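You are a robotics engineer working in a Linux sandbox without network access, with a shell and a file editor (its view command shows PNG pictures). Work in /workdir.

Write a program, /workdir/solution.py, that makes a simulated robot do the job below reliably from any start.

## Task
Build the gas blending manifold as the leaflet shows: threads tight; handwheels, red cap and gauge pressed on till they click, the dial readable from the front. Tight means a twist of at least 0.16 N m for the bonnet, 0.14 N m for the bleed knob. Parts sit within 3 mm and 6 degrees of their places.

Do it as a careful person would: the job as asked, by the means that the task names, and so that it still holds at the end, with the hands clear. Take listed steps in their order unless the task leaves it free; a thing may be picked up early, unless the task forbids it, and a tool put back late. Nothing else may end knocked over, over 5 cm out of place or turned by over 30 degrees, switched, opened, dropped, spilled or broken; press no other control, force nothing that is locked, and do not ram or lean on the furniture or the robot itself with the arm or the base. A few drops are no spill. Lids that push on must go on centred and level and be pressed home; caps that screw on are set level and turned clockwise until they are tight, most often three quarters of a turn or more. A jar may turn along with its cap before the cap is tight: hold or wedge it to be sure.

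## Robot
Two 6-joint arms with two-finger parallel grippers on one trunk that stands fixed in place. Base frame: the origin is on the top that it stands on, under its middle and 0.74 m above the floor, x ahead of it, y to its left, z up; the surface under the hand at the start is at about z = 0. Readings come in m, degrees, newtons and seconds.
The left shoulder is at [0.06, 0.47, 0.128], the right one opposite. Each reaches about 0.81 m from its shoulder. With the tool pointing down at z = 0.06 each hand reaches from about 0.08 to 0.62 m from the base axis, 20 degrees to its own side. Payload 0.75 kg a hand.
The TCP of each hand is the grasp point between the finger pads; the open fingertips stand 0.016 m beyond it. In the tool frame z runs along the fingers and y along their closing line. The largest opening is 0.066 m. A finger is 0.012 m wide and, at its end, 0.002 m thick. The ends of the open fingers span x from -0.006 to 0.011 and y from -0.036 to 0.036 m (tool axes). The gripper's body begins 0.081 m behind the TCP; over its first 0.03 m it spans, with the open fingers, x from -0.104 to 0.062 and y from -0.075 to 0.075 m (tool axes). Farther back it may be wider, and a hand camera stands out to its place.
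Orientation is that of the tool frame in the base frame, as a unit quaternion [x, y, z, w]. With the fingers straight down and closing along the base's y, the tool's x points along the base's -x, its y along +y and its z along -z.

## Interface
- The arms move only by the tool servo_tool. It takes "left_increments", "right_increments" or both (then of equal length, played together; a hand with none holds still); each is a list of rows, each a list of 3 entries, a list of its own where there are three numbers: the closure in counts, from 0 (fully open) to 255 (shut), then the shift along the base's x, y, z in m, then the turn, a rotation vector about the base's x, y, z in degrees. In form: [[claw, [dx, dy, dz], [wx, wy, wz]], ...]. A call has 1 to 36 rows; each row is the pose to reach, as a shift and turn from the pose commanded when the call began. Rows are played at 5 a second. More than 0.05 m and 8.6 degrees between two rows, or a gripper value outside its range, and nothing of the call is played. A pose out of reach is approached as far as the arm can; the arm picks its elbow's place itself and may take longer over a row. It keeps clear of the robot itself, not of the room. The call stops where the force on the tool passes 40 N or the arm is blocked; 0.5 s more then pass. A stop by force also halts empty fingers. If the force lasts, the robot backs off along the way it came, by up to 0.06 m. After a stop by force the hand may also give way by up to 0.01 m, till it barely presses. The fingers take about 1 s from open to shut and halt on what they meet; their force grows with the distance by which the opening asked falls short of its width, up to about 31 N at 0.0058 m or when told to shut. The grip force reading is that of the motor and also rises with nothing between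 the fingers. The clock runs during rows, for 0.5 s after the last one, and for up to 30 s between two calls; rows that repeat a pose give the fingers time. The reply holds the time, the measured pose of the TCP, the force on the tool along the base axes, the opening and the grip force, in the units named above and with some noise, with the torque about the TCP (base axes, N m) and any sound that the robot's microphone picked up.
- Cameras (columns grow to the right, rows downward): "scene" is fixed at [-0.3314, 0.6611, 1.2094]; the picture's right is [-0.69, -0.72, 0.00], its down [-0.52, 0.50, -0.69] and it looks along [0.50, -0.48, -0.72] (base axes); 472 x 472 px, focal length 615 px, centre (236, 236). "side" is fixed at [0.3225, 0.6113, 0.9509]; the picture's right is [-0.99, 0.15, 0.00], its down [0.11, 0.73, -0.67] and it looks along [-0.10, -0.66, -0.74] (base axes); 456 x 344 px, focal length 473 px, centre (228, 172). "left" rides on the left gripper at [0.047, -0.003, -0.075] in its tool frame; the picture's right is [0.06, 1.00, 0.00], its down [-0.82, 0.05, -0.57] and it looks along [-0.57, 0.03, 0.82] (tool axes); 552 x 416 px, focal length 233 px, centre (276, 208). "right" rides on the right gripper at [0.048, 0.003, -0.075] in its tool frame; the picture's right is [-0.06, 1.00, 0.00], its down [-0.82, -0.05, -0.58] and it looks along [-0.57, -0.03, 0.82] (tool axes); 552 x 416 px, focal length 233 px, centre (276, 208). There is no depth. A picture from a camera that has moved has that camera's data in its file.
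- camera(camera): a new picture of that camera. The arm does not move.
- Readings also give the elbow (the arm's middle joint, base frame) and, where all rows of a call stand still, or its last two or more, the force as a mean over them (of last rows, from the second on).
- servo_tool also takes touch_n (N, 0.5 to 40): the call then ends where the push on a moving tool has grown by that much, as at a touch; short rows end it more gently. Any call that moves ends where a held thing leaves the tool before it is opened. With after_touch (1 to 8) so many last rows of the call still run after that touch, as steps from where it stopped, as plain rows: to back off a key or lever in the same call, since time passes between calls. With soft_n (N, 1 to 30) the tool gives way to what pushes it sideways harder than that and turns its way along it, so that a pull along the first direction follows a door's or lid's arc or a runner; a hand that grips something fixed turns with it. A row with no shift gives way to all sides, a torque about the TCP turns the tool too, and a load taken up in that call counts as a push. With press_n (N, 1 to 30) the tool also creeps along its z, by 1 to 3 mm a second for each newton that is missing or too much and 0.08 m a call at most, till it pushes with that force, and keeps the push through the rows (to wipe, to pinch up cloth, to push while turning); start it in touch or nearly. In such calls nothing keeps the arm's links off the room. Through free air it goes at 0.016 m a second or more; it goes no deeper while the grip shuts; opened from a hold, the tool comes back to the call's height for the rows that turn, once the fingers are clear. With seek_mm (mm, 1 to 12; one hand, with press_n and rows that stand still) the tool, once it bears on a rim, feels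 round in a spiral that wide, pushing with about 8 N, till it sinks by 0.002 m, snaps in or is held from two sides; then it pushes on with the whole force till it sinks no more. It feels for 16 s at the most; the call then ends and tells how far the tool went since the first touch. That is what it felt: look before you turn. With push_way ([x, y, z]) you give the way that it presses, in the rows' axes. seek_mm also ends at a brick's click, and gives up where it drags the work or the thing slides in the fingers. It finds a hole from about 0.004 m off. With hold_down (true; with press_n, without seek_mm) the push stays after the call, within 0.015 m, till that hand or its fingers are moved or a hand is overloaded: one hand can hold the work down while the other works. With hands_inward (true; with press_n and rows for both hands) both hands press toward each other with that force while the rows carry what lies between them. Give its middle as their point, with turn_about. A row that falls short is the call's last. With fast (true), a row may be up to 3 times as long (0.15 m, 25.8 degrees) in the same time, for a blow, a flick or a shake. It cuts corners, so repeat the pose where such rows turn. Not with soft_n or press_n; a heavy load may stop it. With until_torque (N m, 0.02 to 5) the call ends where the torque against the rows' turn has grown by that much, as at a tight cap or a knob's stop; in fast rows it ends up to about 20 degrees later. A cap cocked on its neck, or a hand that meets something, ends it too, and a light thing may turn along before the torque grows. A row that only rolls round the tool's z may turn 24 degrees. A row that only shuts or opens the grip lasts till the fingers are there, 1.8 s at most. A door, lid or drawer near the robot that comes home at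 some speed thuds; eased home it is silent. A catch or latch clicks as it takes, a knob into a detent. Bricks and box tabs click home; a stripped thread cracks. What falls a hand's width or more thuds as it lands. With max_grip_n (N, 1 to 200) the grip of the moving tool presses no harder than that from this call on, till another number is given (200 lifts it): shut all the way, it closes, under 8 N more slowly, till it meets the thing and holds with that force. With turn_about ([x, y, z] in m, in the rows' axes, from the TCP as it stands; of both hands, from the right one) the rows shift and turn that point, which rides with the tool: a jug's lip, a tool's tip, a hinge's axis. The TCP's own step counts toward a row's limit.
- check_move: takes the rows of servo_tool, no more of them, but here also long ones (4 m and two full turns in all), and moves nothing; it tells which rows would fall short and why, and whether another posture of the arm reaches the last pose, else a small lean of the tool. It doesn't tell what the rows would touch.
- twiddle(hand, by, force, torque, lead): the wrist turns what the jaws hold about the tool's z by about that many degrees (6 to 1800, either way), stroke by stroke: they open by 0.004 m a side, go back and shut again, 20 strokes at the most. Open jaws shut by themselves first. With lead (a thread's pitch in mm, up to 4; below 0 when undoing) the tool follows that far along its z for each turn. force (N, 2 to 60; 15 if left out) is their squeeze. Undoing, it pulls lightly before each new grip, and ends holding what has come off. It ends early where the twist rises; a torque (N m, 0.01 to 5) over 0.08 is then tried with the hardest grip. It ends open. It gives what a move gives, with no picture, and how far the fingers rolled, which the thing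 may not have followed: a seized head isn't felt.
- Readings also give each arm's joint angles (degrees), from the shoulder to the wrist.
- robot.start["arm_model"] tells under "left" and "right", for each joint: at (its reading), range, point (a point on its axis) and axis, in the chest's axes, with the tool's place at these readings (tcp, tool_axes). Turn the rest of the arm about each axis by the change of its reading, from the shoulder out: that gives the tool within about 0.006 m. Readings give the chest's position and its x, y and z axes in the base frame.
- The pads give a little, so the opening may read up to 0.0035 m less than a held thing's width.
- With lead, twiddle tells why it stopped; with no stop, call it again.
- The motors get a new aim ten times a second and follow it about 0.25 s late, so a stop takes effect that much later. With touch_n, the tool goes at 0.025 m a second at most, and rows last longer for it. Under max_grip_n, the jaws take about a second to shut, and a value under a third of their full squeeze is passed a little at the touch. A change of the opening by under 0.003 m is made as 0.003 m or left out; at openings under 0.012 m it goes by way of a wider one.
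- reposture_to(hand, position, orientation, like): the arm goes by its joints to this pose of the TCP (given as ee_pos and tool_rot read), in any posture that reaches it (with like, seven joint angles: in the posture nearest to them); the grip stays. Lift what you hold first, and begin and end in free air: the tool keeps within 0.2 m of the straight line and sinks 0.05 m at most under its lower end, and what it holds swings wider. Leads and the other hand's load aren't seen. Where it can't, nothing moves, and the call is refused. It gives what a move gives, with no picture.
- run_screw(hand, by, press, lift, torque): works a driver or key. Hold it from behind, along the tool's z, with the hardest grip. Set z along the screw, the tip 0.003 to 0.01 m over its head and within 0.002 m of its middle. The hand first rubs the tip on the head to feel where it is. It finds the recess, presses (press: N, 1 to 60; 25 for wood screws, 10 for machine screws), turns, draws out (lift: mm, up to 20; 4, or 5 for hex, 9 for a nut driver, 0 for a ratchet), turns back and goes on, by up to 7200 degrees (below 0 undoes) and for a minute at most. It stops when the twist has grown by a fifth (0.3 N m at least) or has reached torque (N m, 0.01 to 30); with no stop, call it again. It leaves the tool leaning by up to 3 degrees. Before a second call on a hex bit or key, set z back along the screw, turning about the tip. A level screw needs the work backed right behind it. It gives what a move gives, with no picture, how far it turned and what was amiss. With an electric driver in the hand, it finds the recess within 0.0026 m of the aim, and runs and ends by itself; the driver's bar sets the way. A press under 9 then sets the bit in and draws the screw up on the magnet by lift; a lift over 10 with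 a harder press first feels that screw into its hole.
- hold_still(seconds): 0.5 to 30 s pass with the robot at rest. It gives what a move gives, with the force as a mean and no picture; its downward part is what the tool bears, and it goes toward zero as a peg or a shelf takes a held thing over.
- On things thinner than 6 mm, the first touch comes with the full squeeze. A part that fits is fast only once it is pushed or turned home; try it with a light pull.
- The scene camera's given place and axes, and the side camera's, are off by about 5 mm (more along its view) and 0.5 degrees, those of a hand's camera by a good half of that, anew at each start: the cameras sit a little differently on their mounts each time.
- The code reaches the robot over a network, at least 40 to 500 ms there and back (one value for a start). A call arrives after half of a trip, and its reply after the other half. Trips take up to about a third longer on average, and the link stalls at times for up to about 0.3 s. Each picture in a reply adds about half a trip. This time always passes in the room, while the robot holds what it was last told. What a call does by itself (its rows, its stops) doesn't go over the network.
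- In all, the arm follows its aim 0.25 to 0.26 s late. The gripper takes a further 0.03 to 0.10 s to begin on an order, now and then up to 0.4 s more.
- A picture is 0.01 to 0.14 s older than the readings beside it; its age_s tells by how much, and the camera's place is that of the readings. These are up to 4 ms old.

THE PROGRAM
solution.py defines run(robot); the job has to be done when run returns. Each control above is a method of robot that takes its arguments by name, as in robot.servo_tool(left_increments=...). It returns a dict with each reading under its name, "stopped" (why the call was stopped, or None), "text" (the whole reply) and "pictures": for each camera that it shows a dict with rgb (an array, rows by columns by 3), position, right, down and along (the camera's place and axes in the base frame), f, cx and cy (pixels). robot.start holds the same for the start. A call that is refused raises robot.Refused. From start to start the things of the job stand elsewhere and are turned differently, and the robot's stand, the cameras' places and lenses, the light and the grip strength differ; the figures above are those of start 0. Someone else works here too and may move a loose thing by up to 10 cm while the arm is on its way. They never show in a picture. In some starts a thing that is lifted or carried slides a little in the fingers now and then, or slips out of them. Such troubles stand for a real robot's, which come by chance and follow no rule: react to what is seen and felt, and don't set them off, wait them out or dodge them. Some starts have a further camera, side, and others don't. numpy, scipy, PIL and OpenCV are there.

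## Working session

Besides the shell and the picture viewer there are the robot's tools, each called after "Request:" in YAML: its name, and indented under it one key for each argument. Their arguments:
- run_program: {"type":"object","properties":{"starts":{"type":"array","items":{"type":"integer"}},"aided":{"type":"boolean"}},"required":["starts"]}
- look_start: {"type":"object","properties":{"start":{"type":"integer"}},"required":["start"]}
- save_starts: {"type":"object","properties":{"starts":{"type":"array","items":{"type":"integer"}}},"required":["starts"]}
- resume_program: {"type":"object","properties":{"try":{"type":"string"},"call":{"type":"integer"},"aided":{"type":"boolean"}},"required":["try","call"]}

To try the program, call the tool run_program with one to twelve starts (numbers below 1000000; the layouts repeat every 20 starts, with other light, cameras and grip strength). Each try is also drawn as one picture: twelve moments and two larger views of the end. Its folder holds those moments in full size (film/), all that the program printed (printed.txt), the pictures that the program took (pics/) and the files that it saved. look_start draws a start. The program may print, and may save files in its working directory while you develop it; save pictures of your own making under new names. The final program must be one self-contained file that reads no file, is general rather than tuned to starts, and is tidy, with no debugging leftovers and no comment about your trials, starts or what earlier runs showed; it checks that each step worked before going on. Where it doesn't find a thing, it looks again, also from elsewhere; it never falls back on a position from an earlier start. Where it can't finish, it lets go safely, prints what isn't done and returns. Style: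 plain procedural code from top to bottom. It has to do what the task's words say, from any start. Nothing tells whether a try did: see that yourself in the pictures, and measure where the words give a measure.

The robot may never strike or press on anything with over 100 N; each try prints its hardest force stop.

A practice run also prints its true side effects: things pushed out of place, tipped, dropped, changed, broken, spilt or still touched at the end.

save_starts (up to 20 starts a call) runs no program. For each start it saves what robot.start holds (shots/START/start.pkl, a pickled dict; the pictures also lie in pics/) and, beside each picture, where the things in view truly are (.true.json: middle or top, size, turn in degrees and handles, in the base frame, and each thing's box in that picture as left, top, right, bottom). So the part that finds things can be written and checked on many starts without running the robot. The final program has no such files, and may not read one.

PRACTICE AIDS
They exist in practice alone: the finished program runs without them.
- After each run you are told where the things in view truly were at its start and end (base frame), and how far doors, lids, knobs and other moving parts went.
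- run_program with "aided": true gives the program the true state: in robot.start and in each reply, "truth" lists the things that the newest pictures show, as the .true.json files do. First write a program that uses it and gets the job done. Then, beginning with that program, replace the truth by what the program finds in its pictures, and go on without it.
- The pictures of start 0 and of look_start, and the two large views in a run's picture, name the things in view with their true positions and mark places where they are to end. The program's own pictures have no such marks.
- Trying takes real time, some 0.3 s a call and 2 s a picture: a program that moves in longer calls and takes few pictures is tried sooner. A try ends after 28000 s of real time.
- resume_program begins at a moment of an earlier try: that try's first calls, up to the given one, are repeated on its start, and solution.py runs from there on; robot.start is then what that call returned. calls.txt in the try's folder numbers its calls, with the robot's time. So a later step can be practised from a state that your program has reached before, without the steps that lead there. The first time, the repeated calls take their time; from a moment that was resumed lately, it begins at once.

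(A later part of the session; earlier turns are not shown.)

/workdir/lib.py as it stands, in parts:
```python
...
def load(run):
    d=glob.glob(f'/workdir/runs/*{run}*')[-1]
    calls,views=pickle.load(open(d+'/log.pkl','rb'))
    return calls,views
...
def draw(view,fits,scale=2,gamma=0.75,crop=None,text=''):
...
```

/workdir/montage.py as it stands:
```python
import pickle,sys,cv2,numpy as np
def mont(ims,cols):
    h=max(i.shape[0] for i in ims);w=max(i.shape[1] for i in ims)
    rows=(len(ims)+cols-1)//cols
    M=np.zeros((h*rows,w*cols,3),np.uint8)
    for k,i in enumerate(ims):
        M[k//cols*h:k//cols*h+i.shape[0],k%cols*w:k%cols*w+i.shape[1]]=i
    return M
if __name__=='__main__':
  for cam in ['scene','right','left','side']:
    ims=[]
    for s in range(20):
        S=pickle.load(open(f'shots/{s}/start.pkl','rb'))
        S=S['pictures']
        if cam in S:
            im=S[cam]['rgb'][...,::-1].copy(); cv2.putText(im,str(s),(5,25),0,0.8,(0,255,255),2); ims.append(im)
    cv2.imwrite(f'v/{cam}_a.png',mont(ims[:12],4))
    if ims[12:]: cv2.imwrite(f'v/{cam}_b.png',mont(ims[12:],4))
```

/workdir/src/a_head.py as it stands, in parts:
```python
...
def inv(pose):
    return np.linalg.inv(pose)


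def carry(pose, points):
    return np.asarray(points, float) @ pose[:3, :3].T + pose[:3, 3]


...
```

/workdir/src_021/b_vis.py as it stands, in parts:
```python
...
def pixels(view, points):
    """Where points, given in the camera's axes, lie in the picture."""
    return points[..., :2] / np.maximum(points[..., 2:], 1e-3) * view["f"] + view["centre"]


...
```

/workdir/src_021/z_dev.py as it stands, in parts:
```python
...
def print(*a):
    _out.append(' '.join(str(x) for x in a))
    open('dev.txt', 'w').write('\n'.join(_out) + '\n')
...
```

View /workdir/v/a.png

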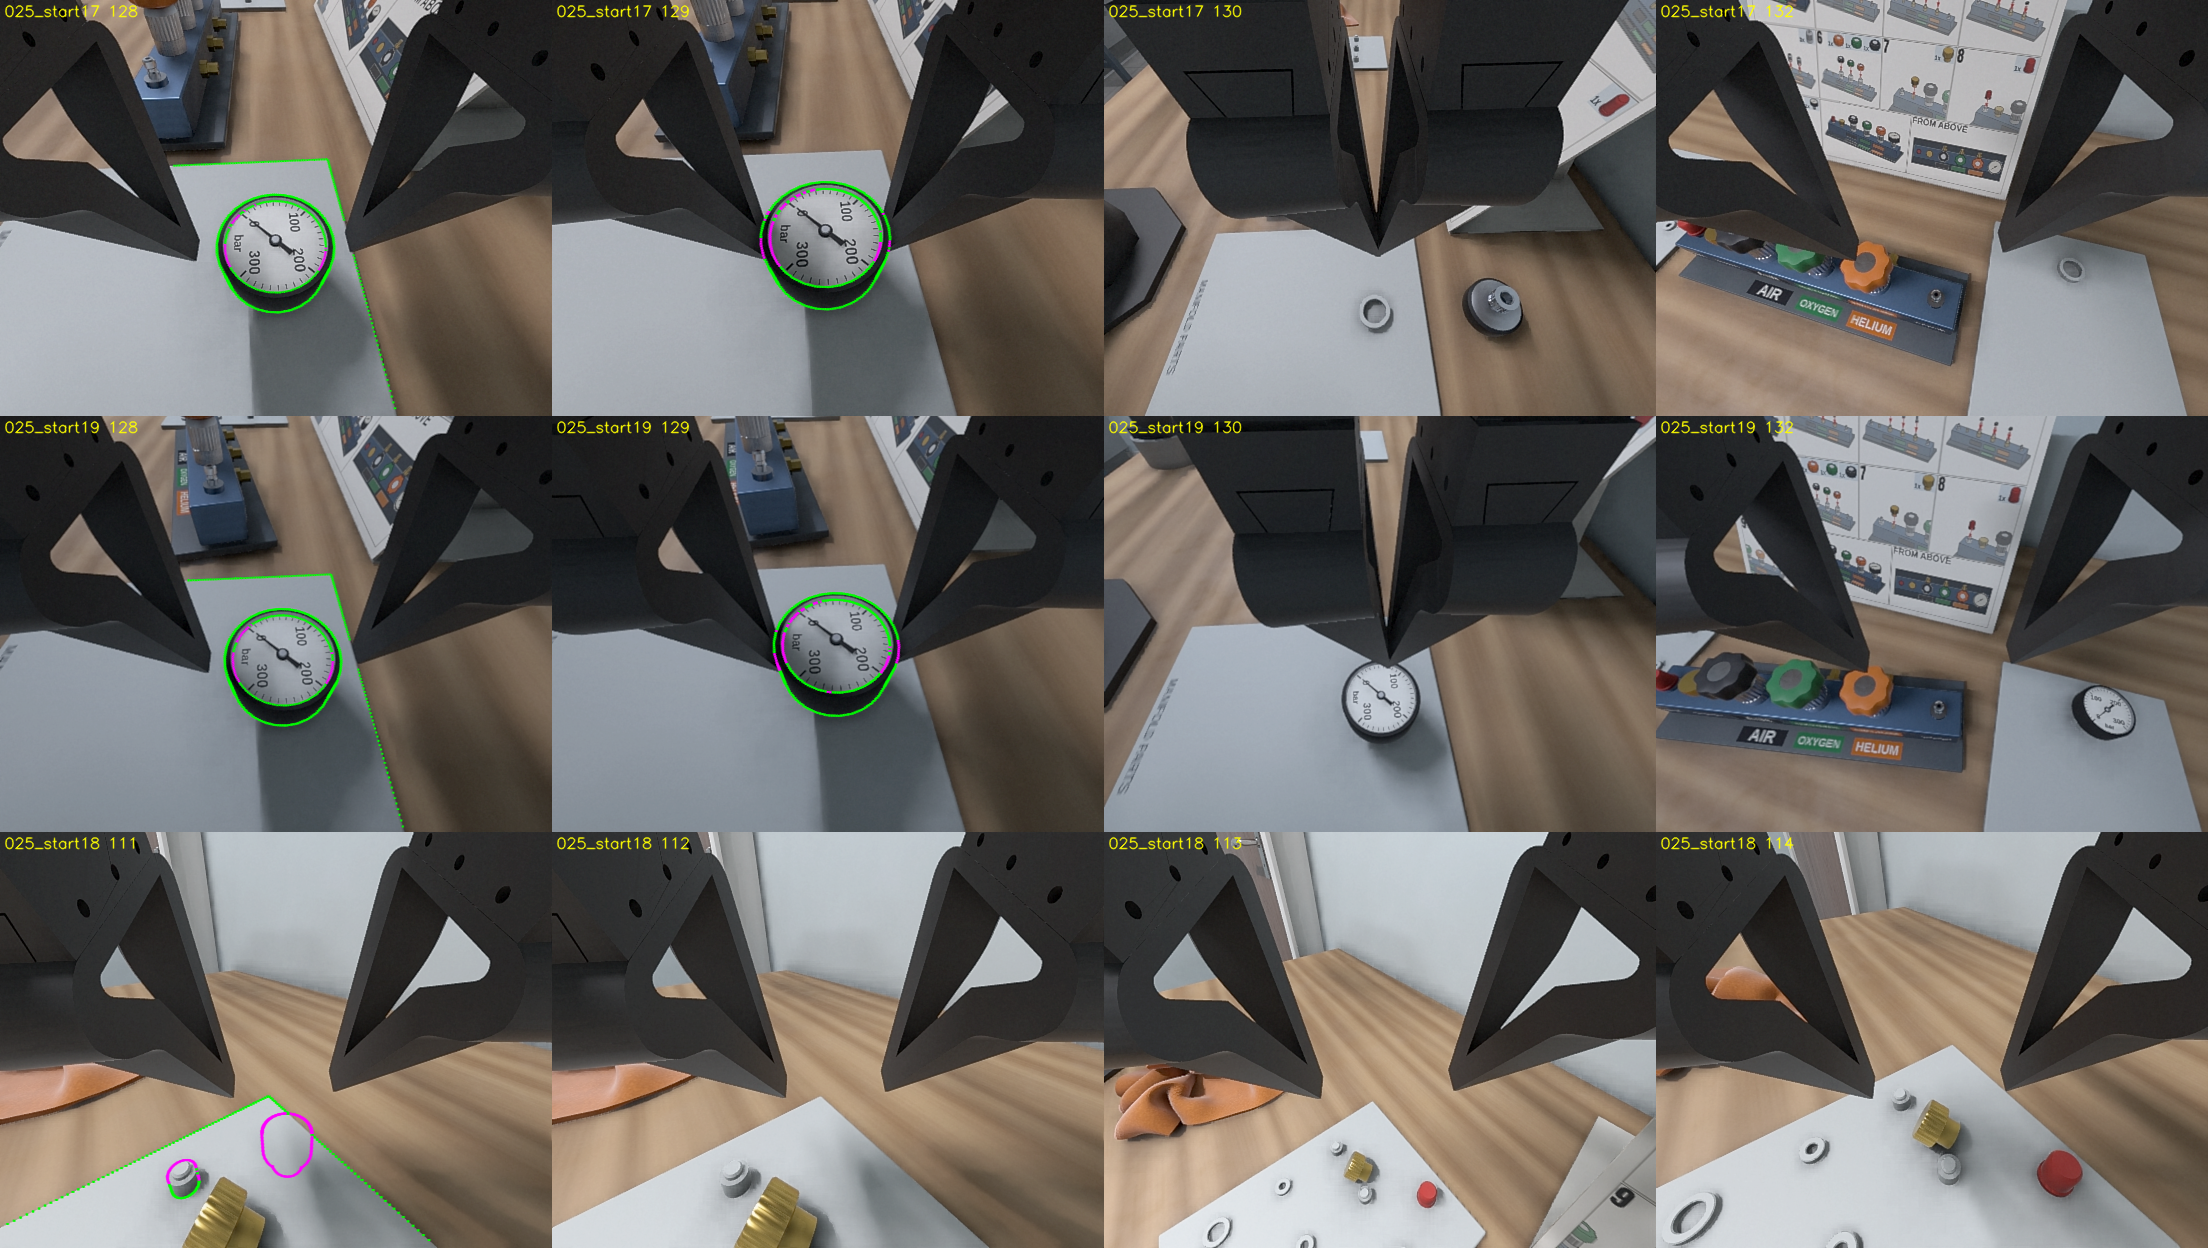

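```bash
cd /workdir; cat > stats.py <<'E'
import sys,re,glob
for d in sorted(sum([glob.glob(f'runs/*{a}*') for a in sys.argv[1:]],[])):
    L=open(d+'/dev.txt').read().split('\n'); print('##',d)
    out=[];cur=None;after=False
    for l in L:
        if '=====' in l: cur=l.split('===== ')[1].split(' t ')[0]; after=False; out.append([cur])
        if 'in hand' in l: after=True; n=0
        if after and '  fit ' in l:
            m=re.search(r'(\d\.\d\d)/\d+ \[(.*?)\]',l); v=[float(x) for x in m.group(2).split()]
            out[-1].append(f"{m.group(1)}:x{v[0]:+.1f} z{v[2]:+.1f} r{v[4]:+.1f}"); n+=1
            if n==3: after=False
        if 'BLOCKED' in l or 'Trying' in l or 'NOT LOC' in l: out[-1].append(l[:70])
    for o in out: print('  ',' | '.join(o))
E
python stats.py 025_
```

```text
## runs/025_start15
   seat 48.0 | 0.68:x-0.1 z-0.1 r+0.3 | 0.63:x-0.1 z+0.0 r+0.3 | 0.37:x-0.0 z+0.1 r-0.7
   seat -15.0 | 0.67:x+0.1 z+0.0 r-0.5 | 0.61:x-0.0 z+0.0 r-0.0 | 0.37:x-0.0 z-0.0 r-0.1
   seat -78.0 | 0.73:x+0.0 z-0.1 r+0.2 | 0.58:x-0.1 z+0.1 r-0.0 | 0.37:x-0.1 z+0.0 r-0.1
   stem 48.0 | 0.86:x-0.1 z+0.1 r+0.1 | 0.85:x-0.1 z+0.1 r-0.2 | 0.80:x-0.1 z-0.0 r+0.2
   stem -15.0 | 0.83:x+0.0 z+0.1 r-0.5 | 0.80:x+0.0 z-0.0 r-0.1 | 0.83:x+0.0 z-0.1 r+0.3
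   stem -78.0 | 0.79:x-0.1 z+0.1 r-0.1 | 0.89:x-0.1 z+0.0 r-0.1 | 0.78:x-0.1 z-0.1 r+0.3
   packing 48.0 | 0.80:x+0.1 z+0.1 r-0.0 | 0.63:x+0.0 z-0.0 r+0.3 | 0.53:x-0.0 z+0.0 r+0.2
   packing -15.0 | 0.62:x+0.1 z-0.2 r+0.7 | 0.66:x+0.1 z+0.0 r-0.2 | 0.57:x+0.0 z+0.1 r-0.6
   packing -78.0 | 0.83:x+0.0 z-0.2 r+0.2 | 0.74:x-0.0 z+0.1 r-0.1 | 0.56:x-0.0 z+0.2 r-0.6
   bonnet 48.0 | 0.87:x-0.0 z+0.7 r-0.1 | 0.87:x+0.0 z-0.0 r+0.0 | 0.70:x-0.0 z-0.2 r+0.3
   bonnet -15.0 | 0.88:x+0.1 z+0.5 r-0.0 | 0.91:x+0.1 z-0.2 r+0.1 | 0.74:x-0.1 z+0.1 r+0.3
   bonnet -78.0 | 0.87:x-0.0 z+0.9 r+0.0 | 0.85:x+0.0 z-0.1 r+0.1 | [358 v87] BLOCKED bonnet [-1.29  0.6  58.55] aim [0. 0.] | 0.72:x-0.2 z+0.1 r+0.2
   black wheel 48.0 | 0.63:x-0.2 z+0.2 r+0.4 | 0.65:x-0.2 z+0.2 r+0.4 | 0.65:x-0.0 z-0.1 r+0.2
   green wheel -15.0 | 0.71:x-0.4 z+0.5 r+0.5 | 0.71:x-0.2 z+0.2 r+0.6 | 0.71:x-0.1 z+0.1 r+0.3
   orange wheel -78.0 | 0.70:x-0.3 z+0.3 r+0.7 | 0.71:x-0.2 z+0.2 r+0.6 | 0.70:x-0.0 z-0.1 r+0.1
   knob 102.0 | 0.83:x-0.2 z+0.1 r-0.1 | 0.68:x-0.2 z+0.2 r+0.0 | 0.74:x-0.1 z+0.1 r-0.1
   cap 143.0 | 0.83:x-0.1 z-0.2 r-0.9
   gauge -139.0 | 0.72:x-0.0 z+0.3 r-0.1 | 0.64:x+0.0 z-0.1 r+0.0 | 0.62:x-0.0 z+0.1 r+0.1
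## runs/025_start16
   seat 48.0 | 0.77:x+0.1 z-0.1 r-0.1 | 0.72:x-0.0 z+0.0 r-0.0 | 0.45:x-0.0 z+0.0 r-0.1
   seat -15.0 | 0.75:x+0.1 z-0.1 r+0.1 | 0.61:x-0.0 z+0.1 r-0.2 | 0.45:x-0.0 z+0.0 r-0.1
   seat -78.0 | 0.75:x-0.2 z-0.0 r+0.3 | 0.66:x-0.1 z+0.0 r+0.2 | 0.60:x+0.0 z+0.2 r-1.4
   stem 48.0 | 0.82:x-0.3 z-0.3 r+1.7 | 0.88:x-0.1 z-0.0 r+0.6 | 0.88:x-0.1 z+0.0 r+0.2
   stem -15.0 | 0.87:x-0.4 z+0.4 r+1.3 | 0.91:x-0.2 z+0.1 r+0.1 | 0.87:x-0.2 z+0.1 r-0.1
   stem -78.0 | 0.82:x+0.0 z+0.1 r-0.3 | 0.86:x+0.1 z-0.1 r-0.0 | 0.84:x-0.0 z-0.0 r+0.2
   packing 48.0 | 0.73:x-0.0 z+0.1 r+0.0 | 0.77:x-0.0 z+0.0 r-0.1 | 0.56:x-0.0 z+0.1 r-0.0
   packing -15.0 | 0.86:x+0.0 z-0.1 r+0.3 | 0.82:x-0.0 z+0.0 r-0.2 | 0.61:x-0.0 z+0.1 r-0.3
   packing -78.0 | 0.86:x-0.0 z+0.1 r-0.6 | 0.83:x-0.0 z-0.1 r+0.3 | 0.53:x+0.0 z-0.1 r+0.8
   bonnet 48.0 | 0.92:x-0.2 z+0.9 r+0.1 | 0.91:x-0.1 z+0.2 r-0.1 | 0.73:x+0.0 z-0.4 r-0.4
   bonnet -15.0 | 0.90:x-0.1 z+0.8 r-0.3 | 0.88:x-0.0 z+0.0 r+0.0 | 0.75:x+0.0 z-0.4 r-0.5
   bonnet -78.0 | 0.89:x-0.3 z+0.9 r-0.1 | 0.88:x-0.1 z+0.1 r-0.1 | 0.79:x-0.0 z-0.3 r-0.5
   black wheel 48.0 | 0.64:x-0.2 z+0.1 r+0.6 | 0.64:x-0.2 z+0.2 r+0.5 | 0.66:x-0.1 z+0.1 r+0.3
   green wheel -15.0 | 0.70:x-0.3 z+0.5 r-0.0 | 0.71:x-0.2 z+0.2 r+0.5 | 0.71:x-0.1 z+0.0 r+0.1
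   orange wheel -78.0 | 0.72:x-0.2 z+0.2 r+0.2 | 0.72:x+0.0 z-0.1 r+0.1 | 0.72:x+0.0 z+0.1 r-0.1
   knob 102.0 | 0.89:x-0.3 z+0.1 r-0.1 | 0.90:x-0.1 z+0.0 r+0.2 | 0.87:x-0.1 z+0.0 r+0.1
   cap 143.0 | 0.77:x-0.0 z-0.2 r-0.4
   gauge -139.0 | 0.72:x-0.1 z+0.4 r+0.0 | 0.64:x+0.1 z-0.2 r+0.1 | 0.62:x-0.1 z+0.1 r+0.1
## runs/025_start17
   seat 48.0 | 0.72:x+0.0 z-0.1 r+0.1 | 0.64:x-0.1 z+0.0 r+0.2 | 0.45:x-0.0 z-0.0 r+0.1
   seat -15.0 | 0.75:x-0.0 z-0.0 r-0.3 | 0.64:x-0.0 z+0.0 r-0.2 | 0.45:x-0.1 z-0.1 r+0.4
   seat -78.0 | 0.72:x+0.0 z-0.1 r+0.2 | 0.62:x-0.1 z+0.1 r-0.2 | 0.43:x-0.0 z+0.0 r-0.3
   stem 48.0 | 0.89:x+0.1 z+0.1 r-0.3 | 0.89:x+0.0 z+0.0 r-0.1 | 0.87:x-0.1 z+0.1 r-0.0
   stem -15.0 | 0.88:x-0.1 z-1.2 r-0.1 | 0.91:x-0.1 z+0.1 r-0.0 | 0.88:x-0.1 z+0.1 r-0.1
   stem -78.0 | 0.85:x-0.0 z-1.8 r-0.0 | 0.87:x+0.0 z-0.0 r-0.2 | 0.88:x-0.1 z+0.1 r+0.1
   packing 48.0 | 0.76:x+0.0 z+0.1 r+0.2 | 0.82:x-0.0 z+0.1 r-0.4 | 0.57:x+0.0 z+0.0 r+0.1
   packing -15.0 | 0.72:x+0.0 z-0.0 r+0.4 | 0.81:x-0.0 z+0.2 r-0.9 | 0.57:x+0.0 z-0.2 r+0.7
   packing -78.0 | 0.72:x+0.0 z+0.0 r-0.2 | 0.86:x+0.0 z-0.0 r+0.1 | [221 v66] BLOCKED packing [ 1.53  0.35 96.  ] aim [0. 0.] | 0.59:x-0.0 z+0.3 r-0.7
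   bonnet 48.0 | 0.92:x+0.0 z+0.6 r-0.0 | 0.94:x+0.1 z-0.2 r+0.1 | 0.76:x+0.0 z-0.2 r+0.1
   bonnet -15.0 | 0.92:x+0.1 z+0.3 r-0.1 | 0.91:x-0.0 z+0.0 r+0.1 | 0.74:x+0.0 z-0.4 r+0.0
   bonnet -78.0 | 0.93:x+0.2 z-2.5 r+0.7 | 0.92:x+0.0 z+0.1 r-0.1 | [363 v87] BLOCKED bonnet [ 0.12 -0.36 58.2 ] aim [0. 0.] | [366 v87] BLOCKED bonnet [-2.34  0.51 58.89] aim [-0.8  0.2] | 0.76:x+0.1 z-0.5 r-0.1
   black wheel 48.0 | 0.69:x-0.3 z+0.2 r+0.7 | 0.70:x-0.2 z+0.2 r+0.3 | 0.71:x-0.2 z+0.2 r+0.4
   green wheel -15.0 | 0.71:x-0.1 z+0.1 r+0.1 | 0.72:x+0.1 z-0.1 r+0.0 | 0.71:x-0.2 z+0.4 r+0.1
   orange wheel -78.0 | 0.71:x+0.1 z-0.3 r+0.3 | 0.71:x-0.1 z+0.1 r+0.0 | 0.71:x-0.2 z+0.2 r+0.2
   knob 102.0 | 0.91:x-0.2 z+0.0 r-0.0 | 0.84:x-0.3 z+0.2 r+0.1 | 0.69:x-0.1 z+0.0 r+0.4
   cap 143.0 | 0.85:x-0.1 z-0.3 r-0.4
   gauge -139.0 | Trying again: the arm was stopped: stopped in row 10 (right hand): the | Trying again: the gauge slipped out of the fingers. | Trying again: the gauge was not found. | Trying again: the gauge was not found. | Trying again: the gauge was not found.
## runs/025_start18
   seat 48.0 | 0.71:x+0.0 z-0.1 r+0.0 | 0.66:x-0.1 z+0.1 r-0.3 | 0.47:x+0.0 z-0.0 r-0.2
   seat -15.0 | 0.73:x+0.0 z-0.1 r+0.1 | 0.78:x-0.1 z+0.2 r-0.6 | 0.44:x+0.0 z-0.1 r-0.1
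   seat -78.0 | 0.77:x-0.1 z+0.1 r-0.4 | 0.64:x-0.1 z-0.0 r+0.3 | 0.47:x-0.0 z-0.0 r+0.1
   stem 48.0 | 0.83:x-0.4 z-0.1 r+1.7 | 0.88:x-0.3 z+0.1 r+0.4 | 0.85:x-0.2 z+0.1 r-0.1
   stem -15.0 | 0.91:x-0.2 z+0.1 r+0.3 | 0.91:x-0.0 z-0.0 r-0.1 | 0.88:x-0.1 z+0.0 r+0.1
   stem -78.0 | 0.86:x-0.0 z+0.0 r-0.2 | 0.90:x+0.1 z-0.1 r-0.2 | 0.78:x-0.0 z-0.0 r+0.1
   packing 48.0 | 0.76:x+0.1 z-0.1 r+0.5 | 0.76:x+0.0 z-0.0 r-0.1 | 0.57:x-0.0 z+0.2 r-0.3
   packing -15.0 | 0.71:x+0.1 z-0.3 r+0.9 | 0.73:x+0.0 z+0.0 r+0.1 | 0.56:x+0.0 z+0.1 r-0.1
   packing -78.0 | [200 v62] NOT LOCATED valve mat 0.47/271 | 0.71:x-0.1 z+0.5 r-2.1 | 0.67:x+0.0 z-0.1 r-0.1 | 0.60:x+0.0 z-0.2 r+0.8
   bonnet 48.0 | 0.89:x-0.0 z+0.6 r+0.1 | 0.88:x+0.0 z-0.1 r+0.1 | 0.73:x+0.1 z-0.3 r-0.0
   bonnet -15.0 | 0.89:x+0.1 z+0.4 r-0.1 | 0.89:x+0.1 z-0.2 r+0.1 | 0.74:x-0.0 z-0.2 r-0.3
   bonnet -78.0 | 0.89:x-0.1 z+0.7 r+0.2 | 0.88:x+0.0 z+0.0 r+0.0 | 0.71:x-0.1 z+0.0 r-0.4
   black wheel 48.0 | 0.67:x-0.2 z+0.0 r+0.8 | 0.68:x-0.1 z+0.1 r+0.4 | 0.69:x-0.1 z+0.1 r+0.3
   green wheel -15.0 | 0.71:x-0.3 z+0.3 r+0.4 | 0.72:x-0.2 z+0.3 r+0.4 | 0.72:x-0.2 z+0.1 r+0.5
   orange wheel -78.0 | 0.71:x-0.2 z+0.1 r+0.6 | 0.71:x-0.0 z-0.0 r+0.2 | 0.71:x-0.1 z+0.1 r+0.2
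   knob 102.0 | [486 v111] NOT LOCATED valve mat 0.41/216 | Trying again: the knob is not where it was. | Trying again: no pose of the hand reaches there. | Trying again: no pose of the hand reaches there. | Trying again: no pose of the hand reaches there. | Trying again: no pose of the hand reaches there.
## runs/025_start19
   seat 48.0 | 0.69:x+0.0 z-0.1 r-0.3 | 0.66:x+0.0 z-0.0 r-0.2 | 0.40:x-0.0 z-0.1 r+0.2
   seat -15.0 | 0.73:x+0.1 z-0.3 r-0.5 | 0.61:x-0.1 z+0.2 r-0.4 | 0.42:x-0.0 z-0.2 r+0.3
   seat -78.0 | 0.69:x+0.0 z+0.2 r-0.8 | 0.62:x-0.1 z+0.1 r-0.4 | 0.38:x-0.0 z-0.1 r+0.1
   stem 48.0 | 0.77:x-0.1 z+0.1 r+0.5 | 0.76:x-0.1 z+0.0 r-0.0 | 0.81:x-0.2 z+0.1 r+0.1
   stem -15.0 | 0.85:x+0.0 z+0.0 r-0.2 | 0.87:x+0.0 z-0.1 r+0.1 | 0.83:x-0.1 z+0.0 r+0.2
   stem -78.0 | 0.82:x+0.0 z+0.0 r-0.5 | 0.86:x+0.0 z-0.0 r-0.2 | 0.77:x-0.1 z-0.0 r+0.4
   packing 48.0 | 0.67:x-0.0 z+0.0 r-0.0 | 0.78:x-0.1 z+0.2 r-0.9 | 0.50:x-0.0 z+0.0 r+0.1
   packing -15.0 | 0.73:x+0.0 z-0.2 r+0.2 | 0.72:x+0.0 z-0.0 r+0.1 | 0.48:x-0.0 z+0.1 r-0.2
   packing -78.0 | 0.84:x-0.0 z-1.0 r-0.8 | 0.75:x+0.1 z-0.1 r+0.5 | 0.45:x+0.0 z+0.1 r-0.1
   bonnet 48.0 | 0.91:x+0.1 z-2.5 r+0.7 | 0.93:x+0.1 z-0.1 r-0.0 | 0.79:x+0.1 z-0.4 r+0.3
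   bonnet -15.0 | 0.91:x+0.2 z+0.6 r-0.3 | 0.91:x+0.1 z-0.2 r+0.1 | 0.80:x-0.1 z-0.1 r+0.0
   bonnet -78.0 | 0.89:x+0.1 z+0.6 r-0.3 | 0.89:x+0.1 z-0.2 r+0.1 | 0.79:x-0.1 z-0.2 r+0.0
   black wheel 48.0 | 0.71:x-0.3 z+0.4 r+0.3 | 0.71:x-0.1 z-0.1 r+0.4 | 0.72:x-0.2 z+0.3 r+0.3
   green wheel -15.0 | 0.71:x-0.3 z+0.5 r+0.2 | 0.71:x-0.2 z+0.2 r+0.5 | 0.72:x-0.1 z+0.1 r+0.3
   orange wheel -78.0 | 0.71:x-0.3 z+0.3 r+0.7 | 0.71:x-0.2 z+0.2 r+0.4 | 0.71:x-0.1 z-0.0 r+0.2
   knob 102.0 | 0.80:x-0.4 z+0.3 r-0.7 | 0.77:x-0.2 z+0.2 r-0.0 | 0.67:x+0.0 z-0.2 r-0.0
   cap 143.0 | 0.84:x-0.2 z+0.1 r+0.1
   gauge -139.0 | Trying again: the arm was stopped: stopped in row 6 (right hand): the  | Trying again: the gauge slipped out of the fingers. | Trying again: the gauge was not found. | Trying again: the gauge was not found. | Trying again: the gauge was not found.
```

```bash
cd /workdir; cat > t36.py <<'E'
from lib import *
calls,views=load('025_start18')
ims=[]
for i,v in enumerate(views[:113]):
    p=carry(inv(v['camera']),(400,70,15)); c=pixels(v,p)
    if p[2]>30 and 0<c[0]<552 and 0<c[1]<416:
        r=70*233/p[2]
        ims.append(cv2.resize(draw(v,[],2,crop=(*c,r),text=f"{i} n{v['n']}"),(240,240)))
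cv2.imwrite('v/a.png',mont(ims,8)); print(len(ims))
E
python t36.py; grep "=====" runs/025_start18/dev.txt
```

```text
79
[13 v5] ===== seat 48.0 t 25.4
[35 v12] ===== seat -15.0 t 54.6
[58 v19] ===== seat -78.0 t 83.5
[82 v26] ===== stem 48.0 t 114.5
[104 v33] ===== stem -15.0 t 141.9
[125 v40] ===== stem -78.0 t 167.8
[148 v47] ===== packing 48.0 t 196.5
[173 v54] ===== packing -15.0 t 225.1
[198 v61] ===== packing -78.0 t 254.4
[226 v68] ===== bonnet 48.0 t 287.8
[281 v75] ===== bonnet -15.0 t 402.8
[335 v82] ===== bonnet -78.0 t 521.9
[391 v89] ===== black wheel 48.0 t 642.1
[423 v96] ===== green wheel -15.0 t 681.0
[453 v103] ===== orange wheel -78.0 t 717.1
[484 v110] ===== knob 102.0 t 751.7
```

View /workdir/v/a.png

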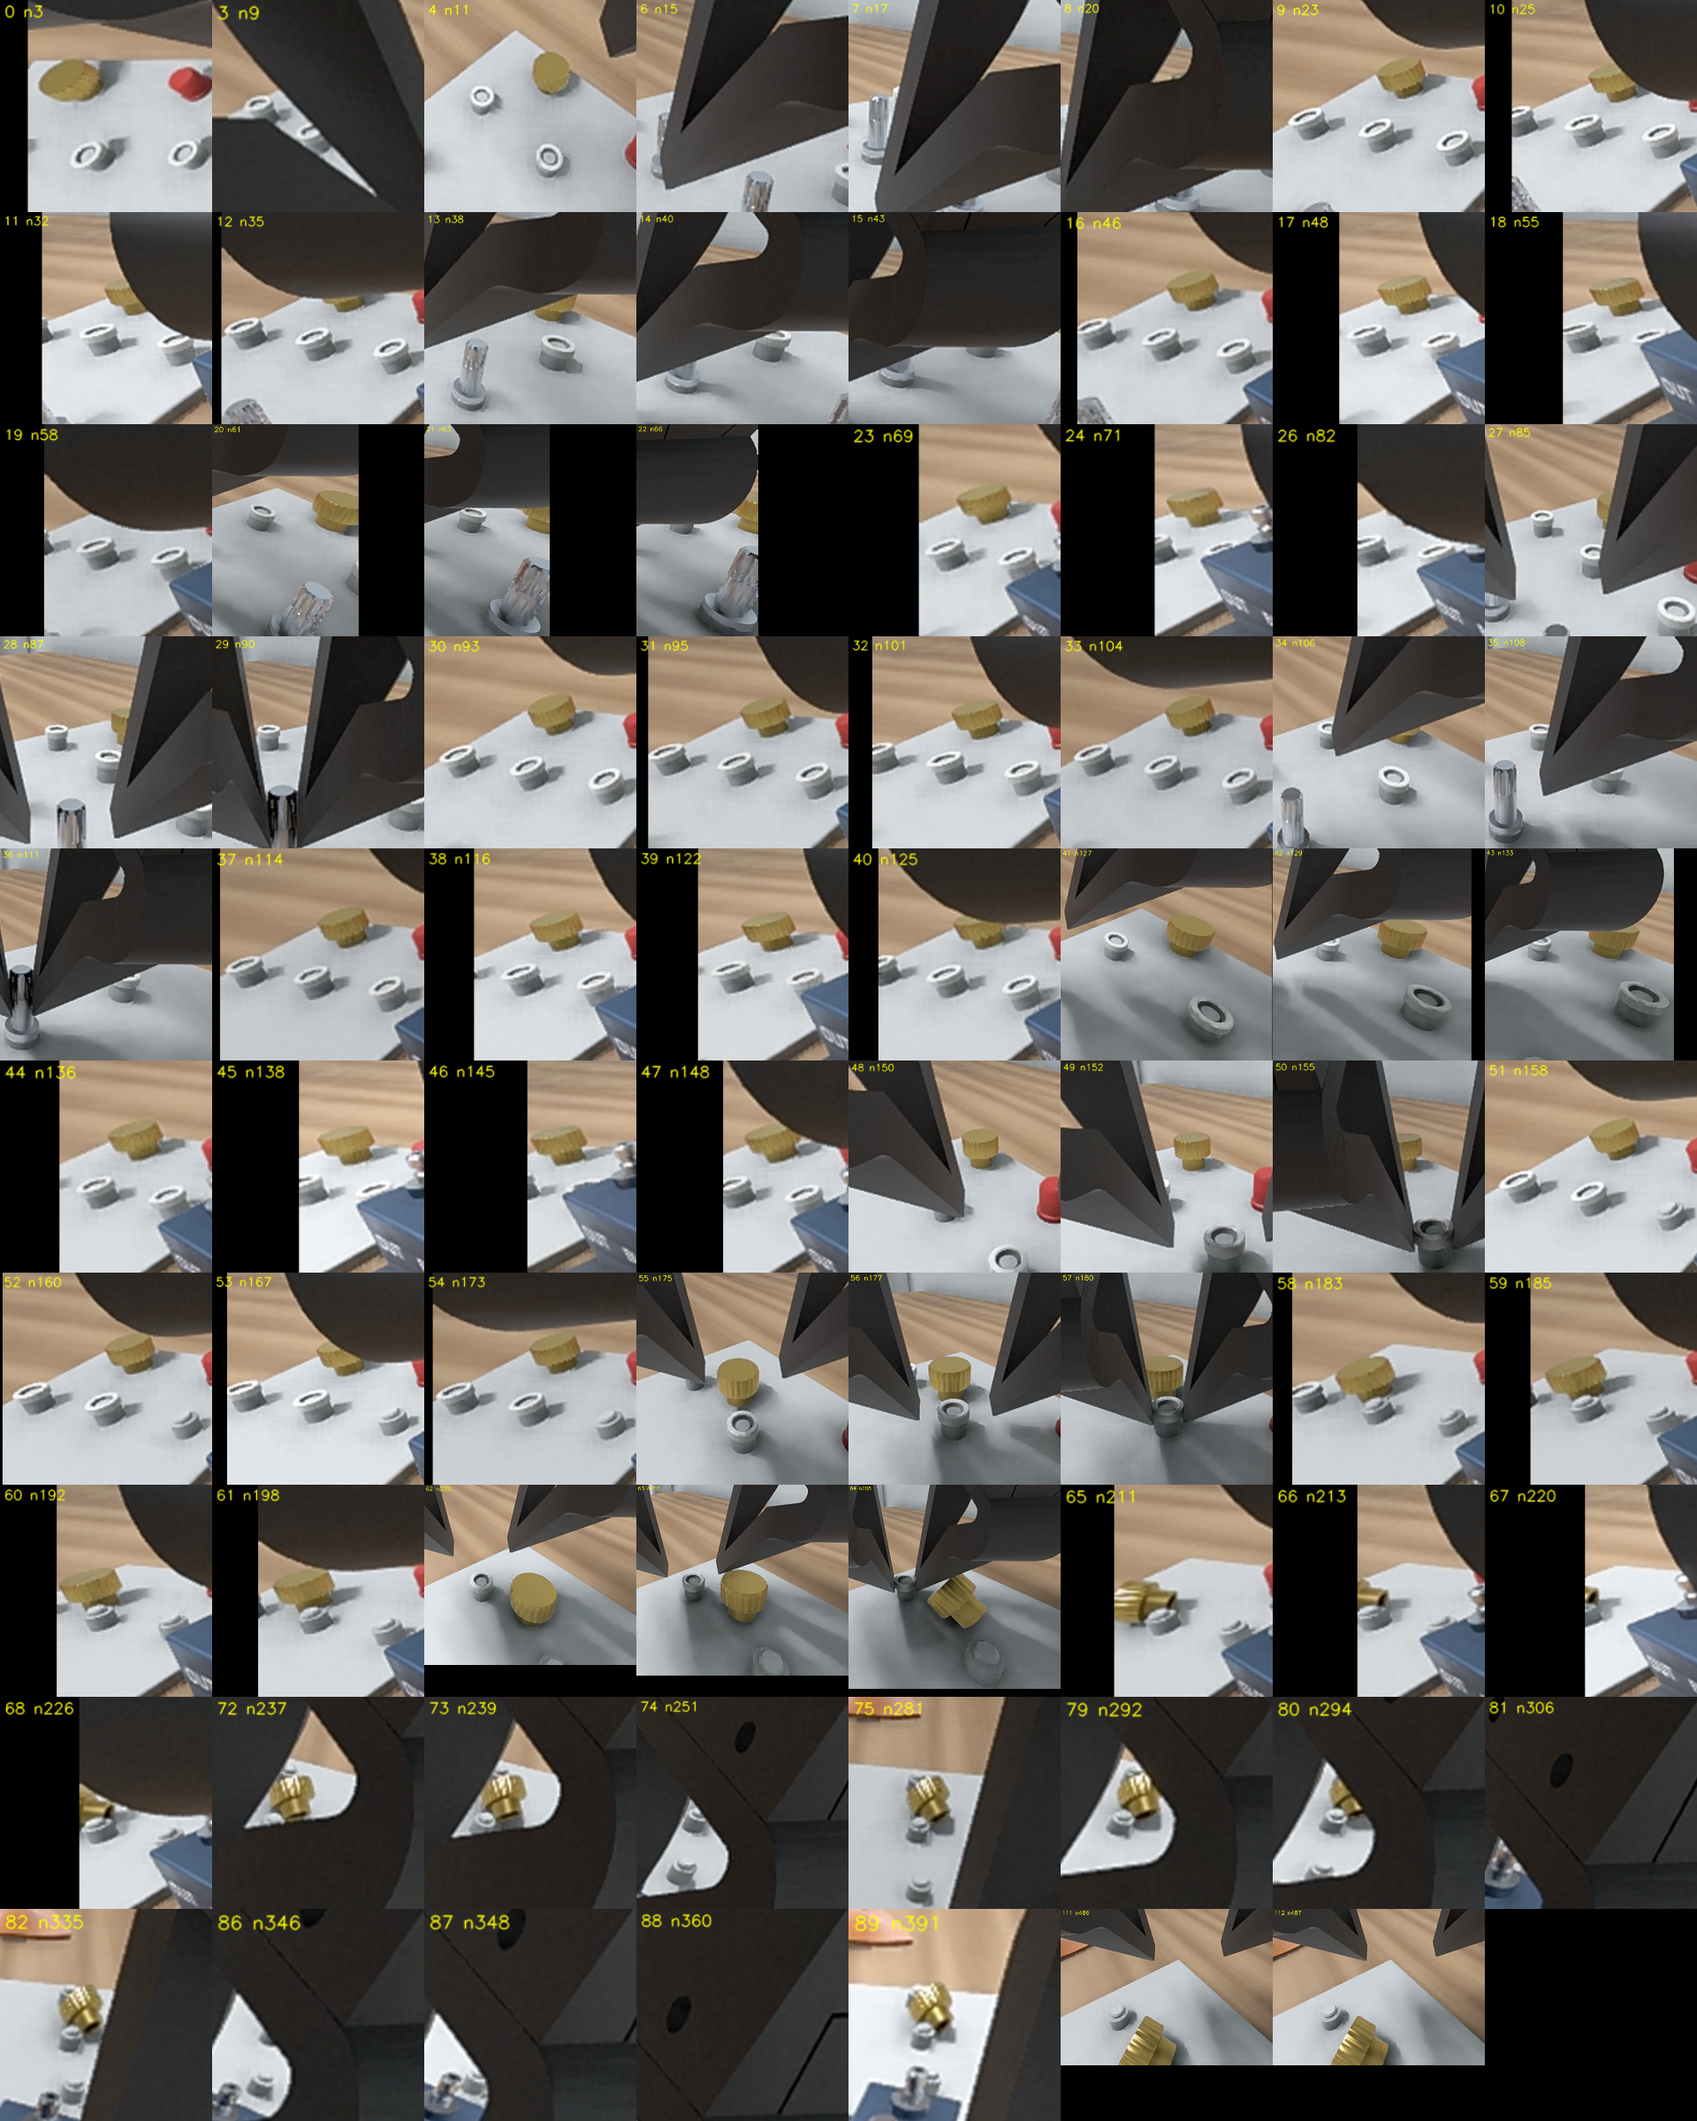

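```bash
cd /workdir; for d in runs/02[0-4]_*; do echo "## $d: $(grep -c '=====' $d/dev.txt) steps; gauge: $(grep -c '===== gauge' $d/dev.txt); left: $(grep -c 'left the tool' $d/dev.txt)"; done; python stats.py 023_ 024_ | grep -E "##|z-[1-9]|Try|BLOCK|NOT"; python - <<'E'
import re,glob
for d in sorted(glob.glob('/workdir/runs/02[0-2]_*')):
    L=open(d+'/dev.txt').read().split('\n'); cur=None; o=[]
    for l in L:
        if '=====' in l: cur=l.split('===== ')[1].split(' t ')[0]
        m=re.search(r'  fit (.*?) (\d\.\d\d)/\d+ \[(.*?)\]',l)
        if m:
            v=[float(x) for x in m.group(3).split()]
            if v[2]<-1 and float(m.group(2))>0.5: o.append(f"{cur}:{v[2]:.1f}")
    print(d[-10:],o)
E
```

```text
## runs/020_start1: 2 steps; gauge: 1; left: 0
## runs/020_start2: 2 steps; gauge: 1; left: 1
## runs/020_start3: 2 steps; gauge: 1; left: 0
## runs/021_start0: 18 steps; gauge: 1; left: 0
## runs/021_start2: 18 steps; gauge: 1; left: 0
## runs/021_start3: 18 steps; gauge: 1; left: 0
## runs/021_start4: 12 steps; gauge: 0; left: 0
## runs/021_start5: 17 steps; gauge: 1; left: 0
## runs/021_start6: 12 steps; gauge: 0; left: 0
## runs/021_start7: 18 steps; gauge: 1; left: 0
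## runs/021_start8: 13 steps; gauge: 0; left: 0
## runs/022_start2: 0 steps; gauge: 0; left: 0
## runs/022_start6: 0 steps; gauge: 0; left: 0
## runs/023_start4: 8 steps; gauge: 1; left: 0
## runs/023_start5: 8 steps; gauge: 1; left: 0
## runs/024_start11: 10 steps; gauge: 0; left: 0
## runs/024_start12: 10 steps; gauge: 0; left: 0
## runs/024_start14: 10 steps; gauge: 0; left: 0
## runs/024_start4: 10 steps; gauge: 0; left: 0
## runs/023_start4
   bonnet 48.0 | 0.90:x+0.1 z-2.1 r+1.3 | 0.88:x+0.1 z-0.2 r+0.2 | 0.73:x-0.2 z+0.0 r+0.4
   cap 143.0 | [349 v54] BLOCKED cap [-0.07  0.21 65.39] aim [0. 0.] | [356 v54] BLOCKED cap [ 1.31  0.09 62.47] aim [ 0.8 -0.2] | 0.75:x+0.1 z-0.5 r-0.8
## runs/023_start5
   cap 143.0 | Trying again: the cap is not where it was. | 0.82:x-0.1 z-0.2 r-0.5
   gauge -139.0 | 0.75:x-0.1 z+0.3 r+0.1 | 0.73:x+0.0 z-0.1 r-0.0 | 0.66:x-0.1 z+0.0 r+0.2 | [399 v68] END 679.3 ['Trying again: the cap is not where it was.'] blo
## runs/024_start11
   packing -78.0 | 0.83:x+0.0 z-1.3 r-0.4 | 0.79:x+0.0 z-0.1 r+0.3 | 0.53:x-0.0 z-0.0 r-0.1
## runs/024_start12
## runs/024_start14
## runs/024_start4
   seat -15.0 | 0.81:x+0.1 z+0.3 r-0.9 | 0.57:x-0.1 z-0.0 r-0.2 | 0.31:x-0.1 z-5.3 r-0.1
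   seat -78.0 | 0.75:x+0.0 z+0.3 r-0.8 | 0.52:x-0.1 z+0.1 r-0.1 | 0.30:x-0.1 z-5.5 r+0.2
   stem 48.0 | 0.85:x-0.1 z-1.1 r-0.8 | 0.82:x+0.1 z-0.1 r-0.3 | 0.86:x-0.1 z-0.0 r+0.3
   packing -78.0 | 0.81:x+0.0 z-2.2 r-0.9 | 0.79:x+0.0 z-0.2 r+0.6 | 0.56:x-0.0 z+0.2 r-0.7
020_start1 []
020_start2 []
020_start3 []
021_start0 ['stem 48.0:-1.2', 'green wheel -15.0:-1.1', 'orange wheel -78.0:-2.0']
021_start2 ['stem 48.0:-1.1', 'stem -15.0:-1.1', 'green wheel -15.0:-1.1', 'orange wheel -78.0:-2.0']
021_start3 ['packing -78.0:-1.1', 'packing -78.0:-1.1', 'bonnet -78.0:-1.5', 'bonnet -78.0:-1.5', 'bonnet -78.0:-1.6', 'bonnet -78.0:-1.6', 'green wheel -15.0:-3.1', 'green wheel -15.0:-3.1', 'green wheel -15.0:-3.2', 'green wheel -15.0:-3.2', 'green wheel -15.0:-3.1', 'green wheel -15.0:-3.2', 'green wheel -15.0:-3.1', 'green wheel -15.0:-3.2', 'green wheel -15.0:-3.1', 'green wheel -15.0:-3.1', 'green wheel -15.0:-3.2', 'green wheel -15.0:-3.2', 'orange wheel -78.0:-1.1']
021_start4 []
021_start5 ['green wheel -15.0:-1.1']
021_start6 ['stem -15.0:-1.3', 'stem -78.0:-1.1']
021_start7 ['orange wheel -78.0:-1.5']
021_start8 ['orange wheel -78.0:-1.3']
022_start2 []
022_start6 []
```

```bash
cd /workdir; grep -n -B14 -A6 'left the tool' runs/020_start2/dev.txt | cut -c1-220; grep -l "left the tool" runs/*/calls.txt runs/*/dev.txt 2>/dev/null; python - <<'E'
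import glob,pickle
for f in sorted(glob.glob('/workdir/runs/*/log.pkl')):
    try: c=pickle.load(open(f,'rb'))
    except Exception as e: continue
    c=c[0] if isinstance(c,tuple) else c
    for i,x in enumerate(c):
        try:
            t=x[2].get('text','') if isinstance(x,(tuple,list)) else str(x.get('text',''))
        except Exception: continue
        if 'left the tool' in t or 'thud' in t: print(f,i,t[-200:].replace('\n',' | '))
E
```

```text
10-[24] t=41.2 lifted pos [411.41  11.05 145.42] F [0.8, 1.0, -2.0] M [0.11, -0.15, 0.02] w 13.0 26.9 
11-[26 v9] sight block 0.95/123 [-0.61 -0.86 -0.3   0.05 -0.01  0.26]
12-[26 v9]   fit cap 0.35/42 [ 0.01 -0.04 -0.06 -0.33 -0.02 -0.  ]
13-[28 v10] sight block 0.92/120 [-0.43 -1.   -0.59  0.02  0.09  0.16]
14-[28 v10]   fit cap 0.45/44 [-0.04  0.65 -0.22  0.86 -0.22  0.  ]
15-[33 v10]   down [ 0.71  0.2  64.56] [1.0, 1.5, 3.9] 
16-[34 v10]   down [ 0.95  0.22 64.27] [-0.7, 0.3, 7.2] 
17-[35 v11] sight block 0.93/108 [-0.8  -1.25 -0.5   0.02  0.06  0.18]
18-[36 v11]   push 8 [-0.11 -2.52 60.75  0.67  1.25 28.31] [3.38, 1.99, 3.59] 15.4 
19-[37 v11]   push 12 [-1.98 -2.98 58.66  1.26  2.12 27.46] [5.12, 3.66, 5.54] 15.4 
20-[38 v11]   push 16 [-3.41 -3.79 56.37  1.67  2.97 26.82] [7.04, 5.87, 6.76] 15.4 
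21-[39 v11]   push 20 [-3.89 -4.04 55.68  1.88  3.43 26.51] [9.09, 8.26, 10.96] 15.4 
22-[40 v11]   push 24 [-4.36 -4.16 55.21  2.43  3.81 25.8 ] [10.42, 10.32, 15.11] 15.4 
23-[41 v11]   push 28 [-5.91 -4.65 53.93  2.9   4.68 24.92] [11.94, 10.85, 16.44] 15.4 
24:[42 v11]   push 32 [-18.3  -14.83  39.45   1.25   7.91  23.59] [8.04, 6.57, 16.69] 0.0 stopped in row 3 (right hand): the held thing left the tool; the commanded pose is now the measured one
25-[42 v11] NO CLICK
26-[45 v12] sight block 0.71/230 [-0.71 -1.   -0.51 -0.09 -0.09  0.05]
27-[45 v12]   fit cap 0.35/20 [-0.38  0.77  1.03 -0.35 -0.18 -0.  ]
28-[47 v12] []
29-[47 v12] ===== gauge -139.0
30-[49 v13] sight manifold mat 0.78/405 [ 1.07  0.74  0.76  0.51 -0.35 -0.09]
runs/020_start2/dev.txt
runs/025_start17/dev.txt
runs/025_start19/dev.txt
/workdir/runs/020_start2/log.pkl 41 position: [-0.0002, 0.0, 0.1282] | chest axes: [[1.0, 0.0, 0.0], [0.0, 1.0, 0.0], [0.0, 0.0, 1.0]] | stopped in row 3 (right hand): the held thing left the tool; the commanded pose is now the measured one
/workdir/runs/025_start17/log.pkl 666 osition: [-0.0, -0.0001, 0.128] | chest axes: [[1.0, 0.0, 0.0], [0.0, 1.0, 0.0], [0.0, 0.0, 1.0]] | stopped in row 10 (right hand): the held thing left the tool; the commanded pose is now the measured one
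/workdir/runs/025_start19/log.pkl 658  position: [0.0001, 0.0, 0.1282] | chest axes: [[1.0, 0.0, 0.0], [0.0, 1.0, 0.0], [0.0, 0.0, 1.0]] | stopped in row 6 (right hand): the held thing left the tool; the commanded pose is now the measured one
```

```bash
cd /workdir; ls shots | head -30; python - <<'E'
import glob,json
seen={}
for s in range(20):
    d={}
    for f in glob.glob(f'/workdir/shots/{s}/pics/*.true.json'):
        t=json.load(open(f))
        t=t if isinstance(t,list) else t.get('things',t)
        for x in t:
            d.setdefault(x['name'],x)
    if s==0: print(d.keys()); print([v for k,v in d.items() if 'leaflet' in k or 'gauge' in k])
    print(s,[(k,v['centre'],v.get('size'),v['yaw']) for k,v in d.items() if not any(w in k for w in ('valve','stem','bonnet','handwheel','block','knob','cap','gauge','board'))])
E
grep -h -o "manifold leaflet middle[^;]*" runs/*/*.txt | sort | uniq | head
```

```text
0
1
10
11
12
13
14
15
16
17
18
19
2
3
4
5
6
7
8
9
dict_keys(['manifold block', 'valve seat', 'valve stem', 'stem packing', 'bonnet', 'black handwheel', 'green handwheel', 'orange handwheel'])
[]
0 []
1 []
2 []
3 []
4 []
5 []
6 []
7 []
8 []
9 []
10 []
11 []
12 []
13 []
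14 []
15 []
16 []
17 []
18 []
19 []
```

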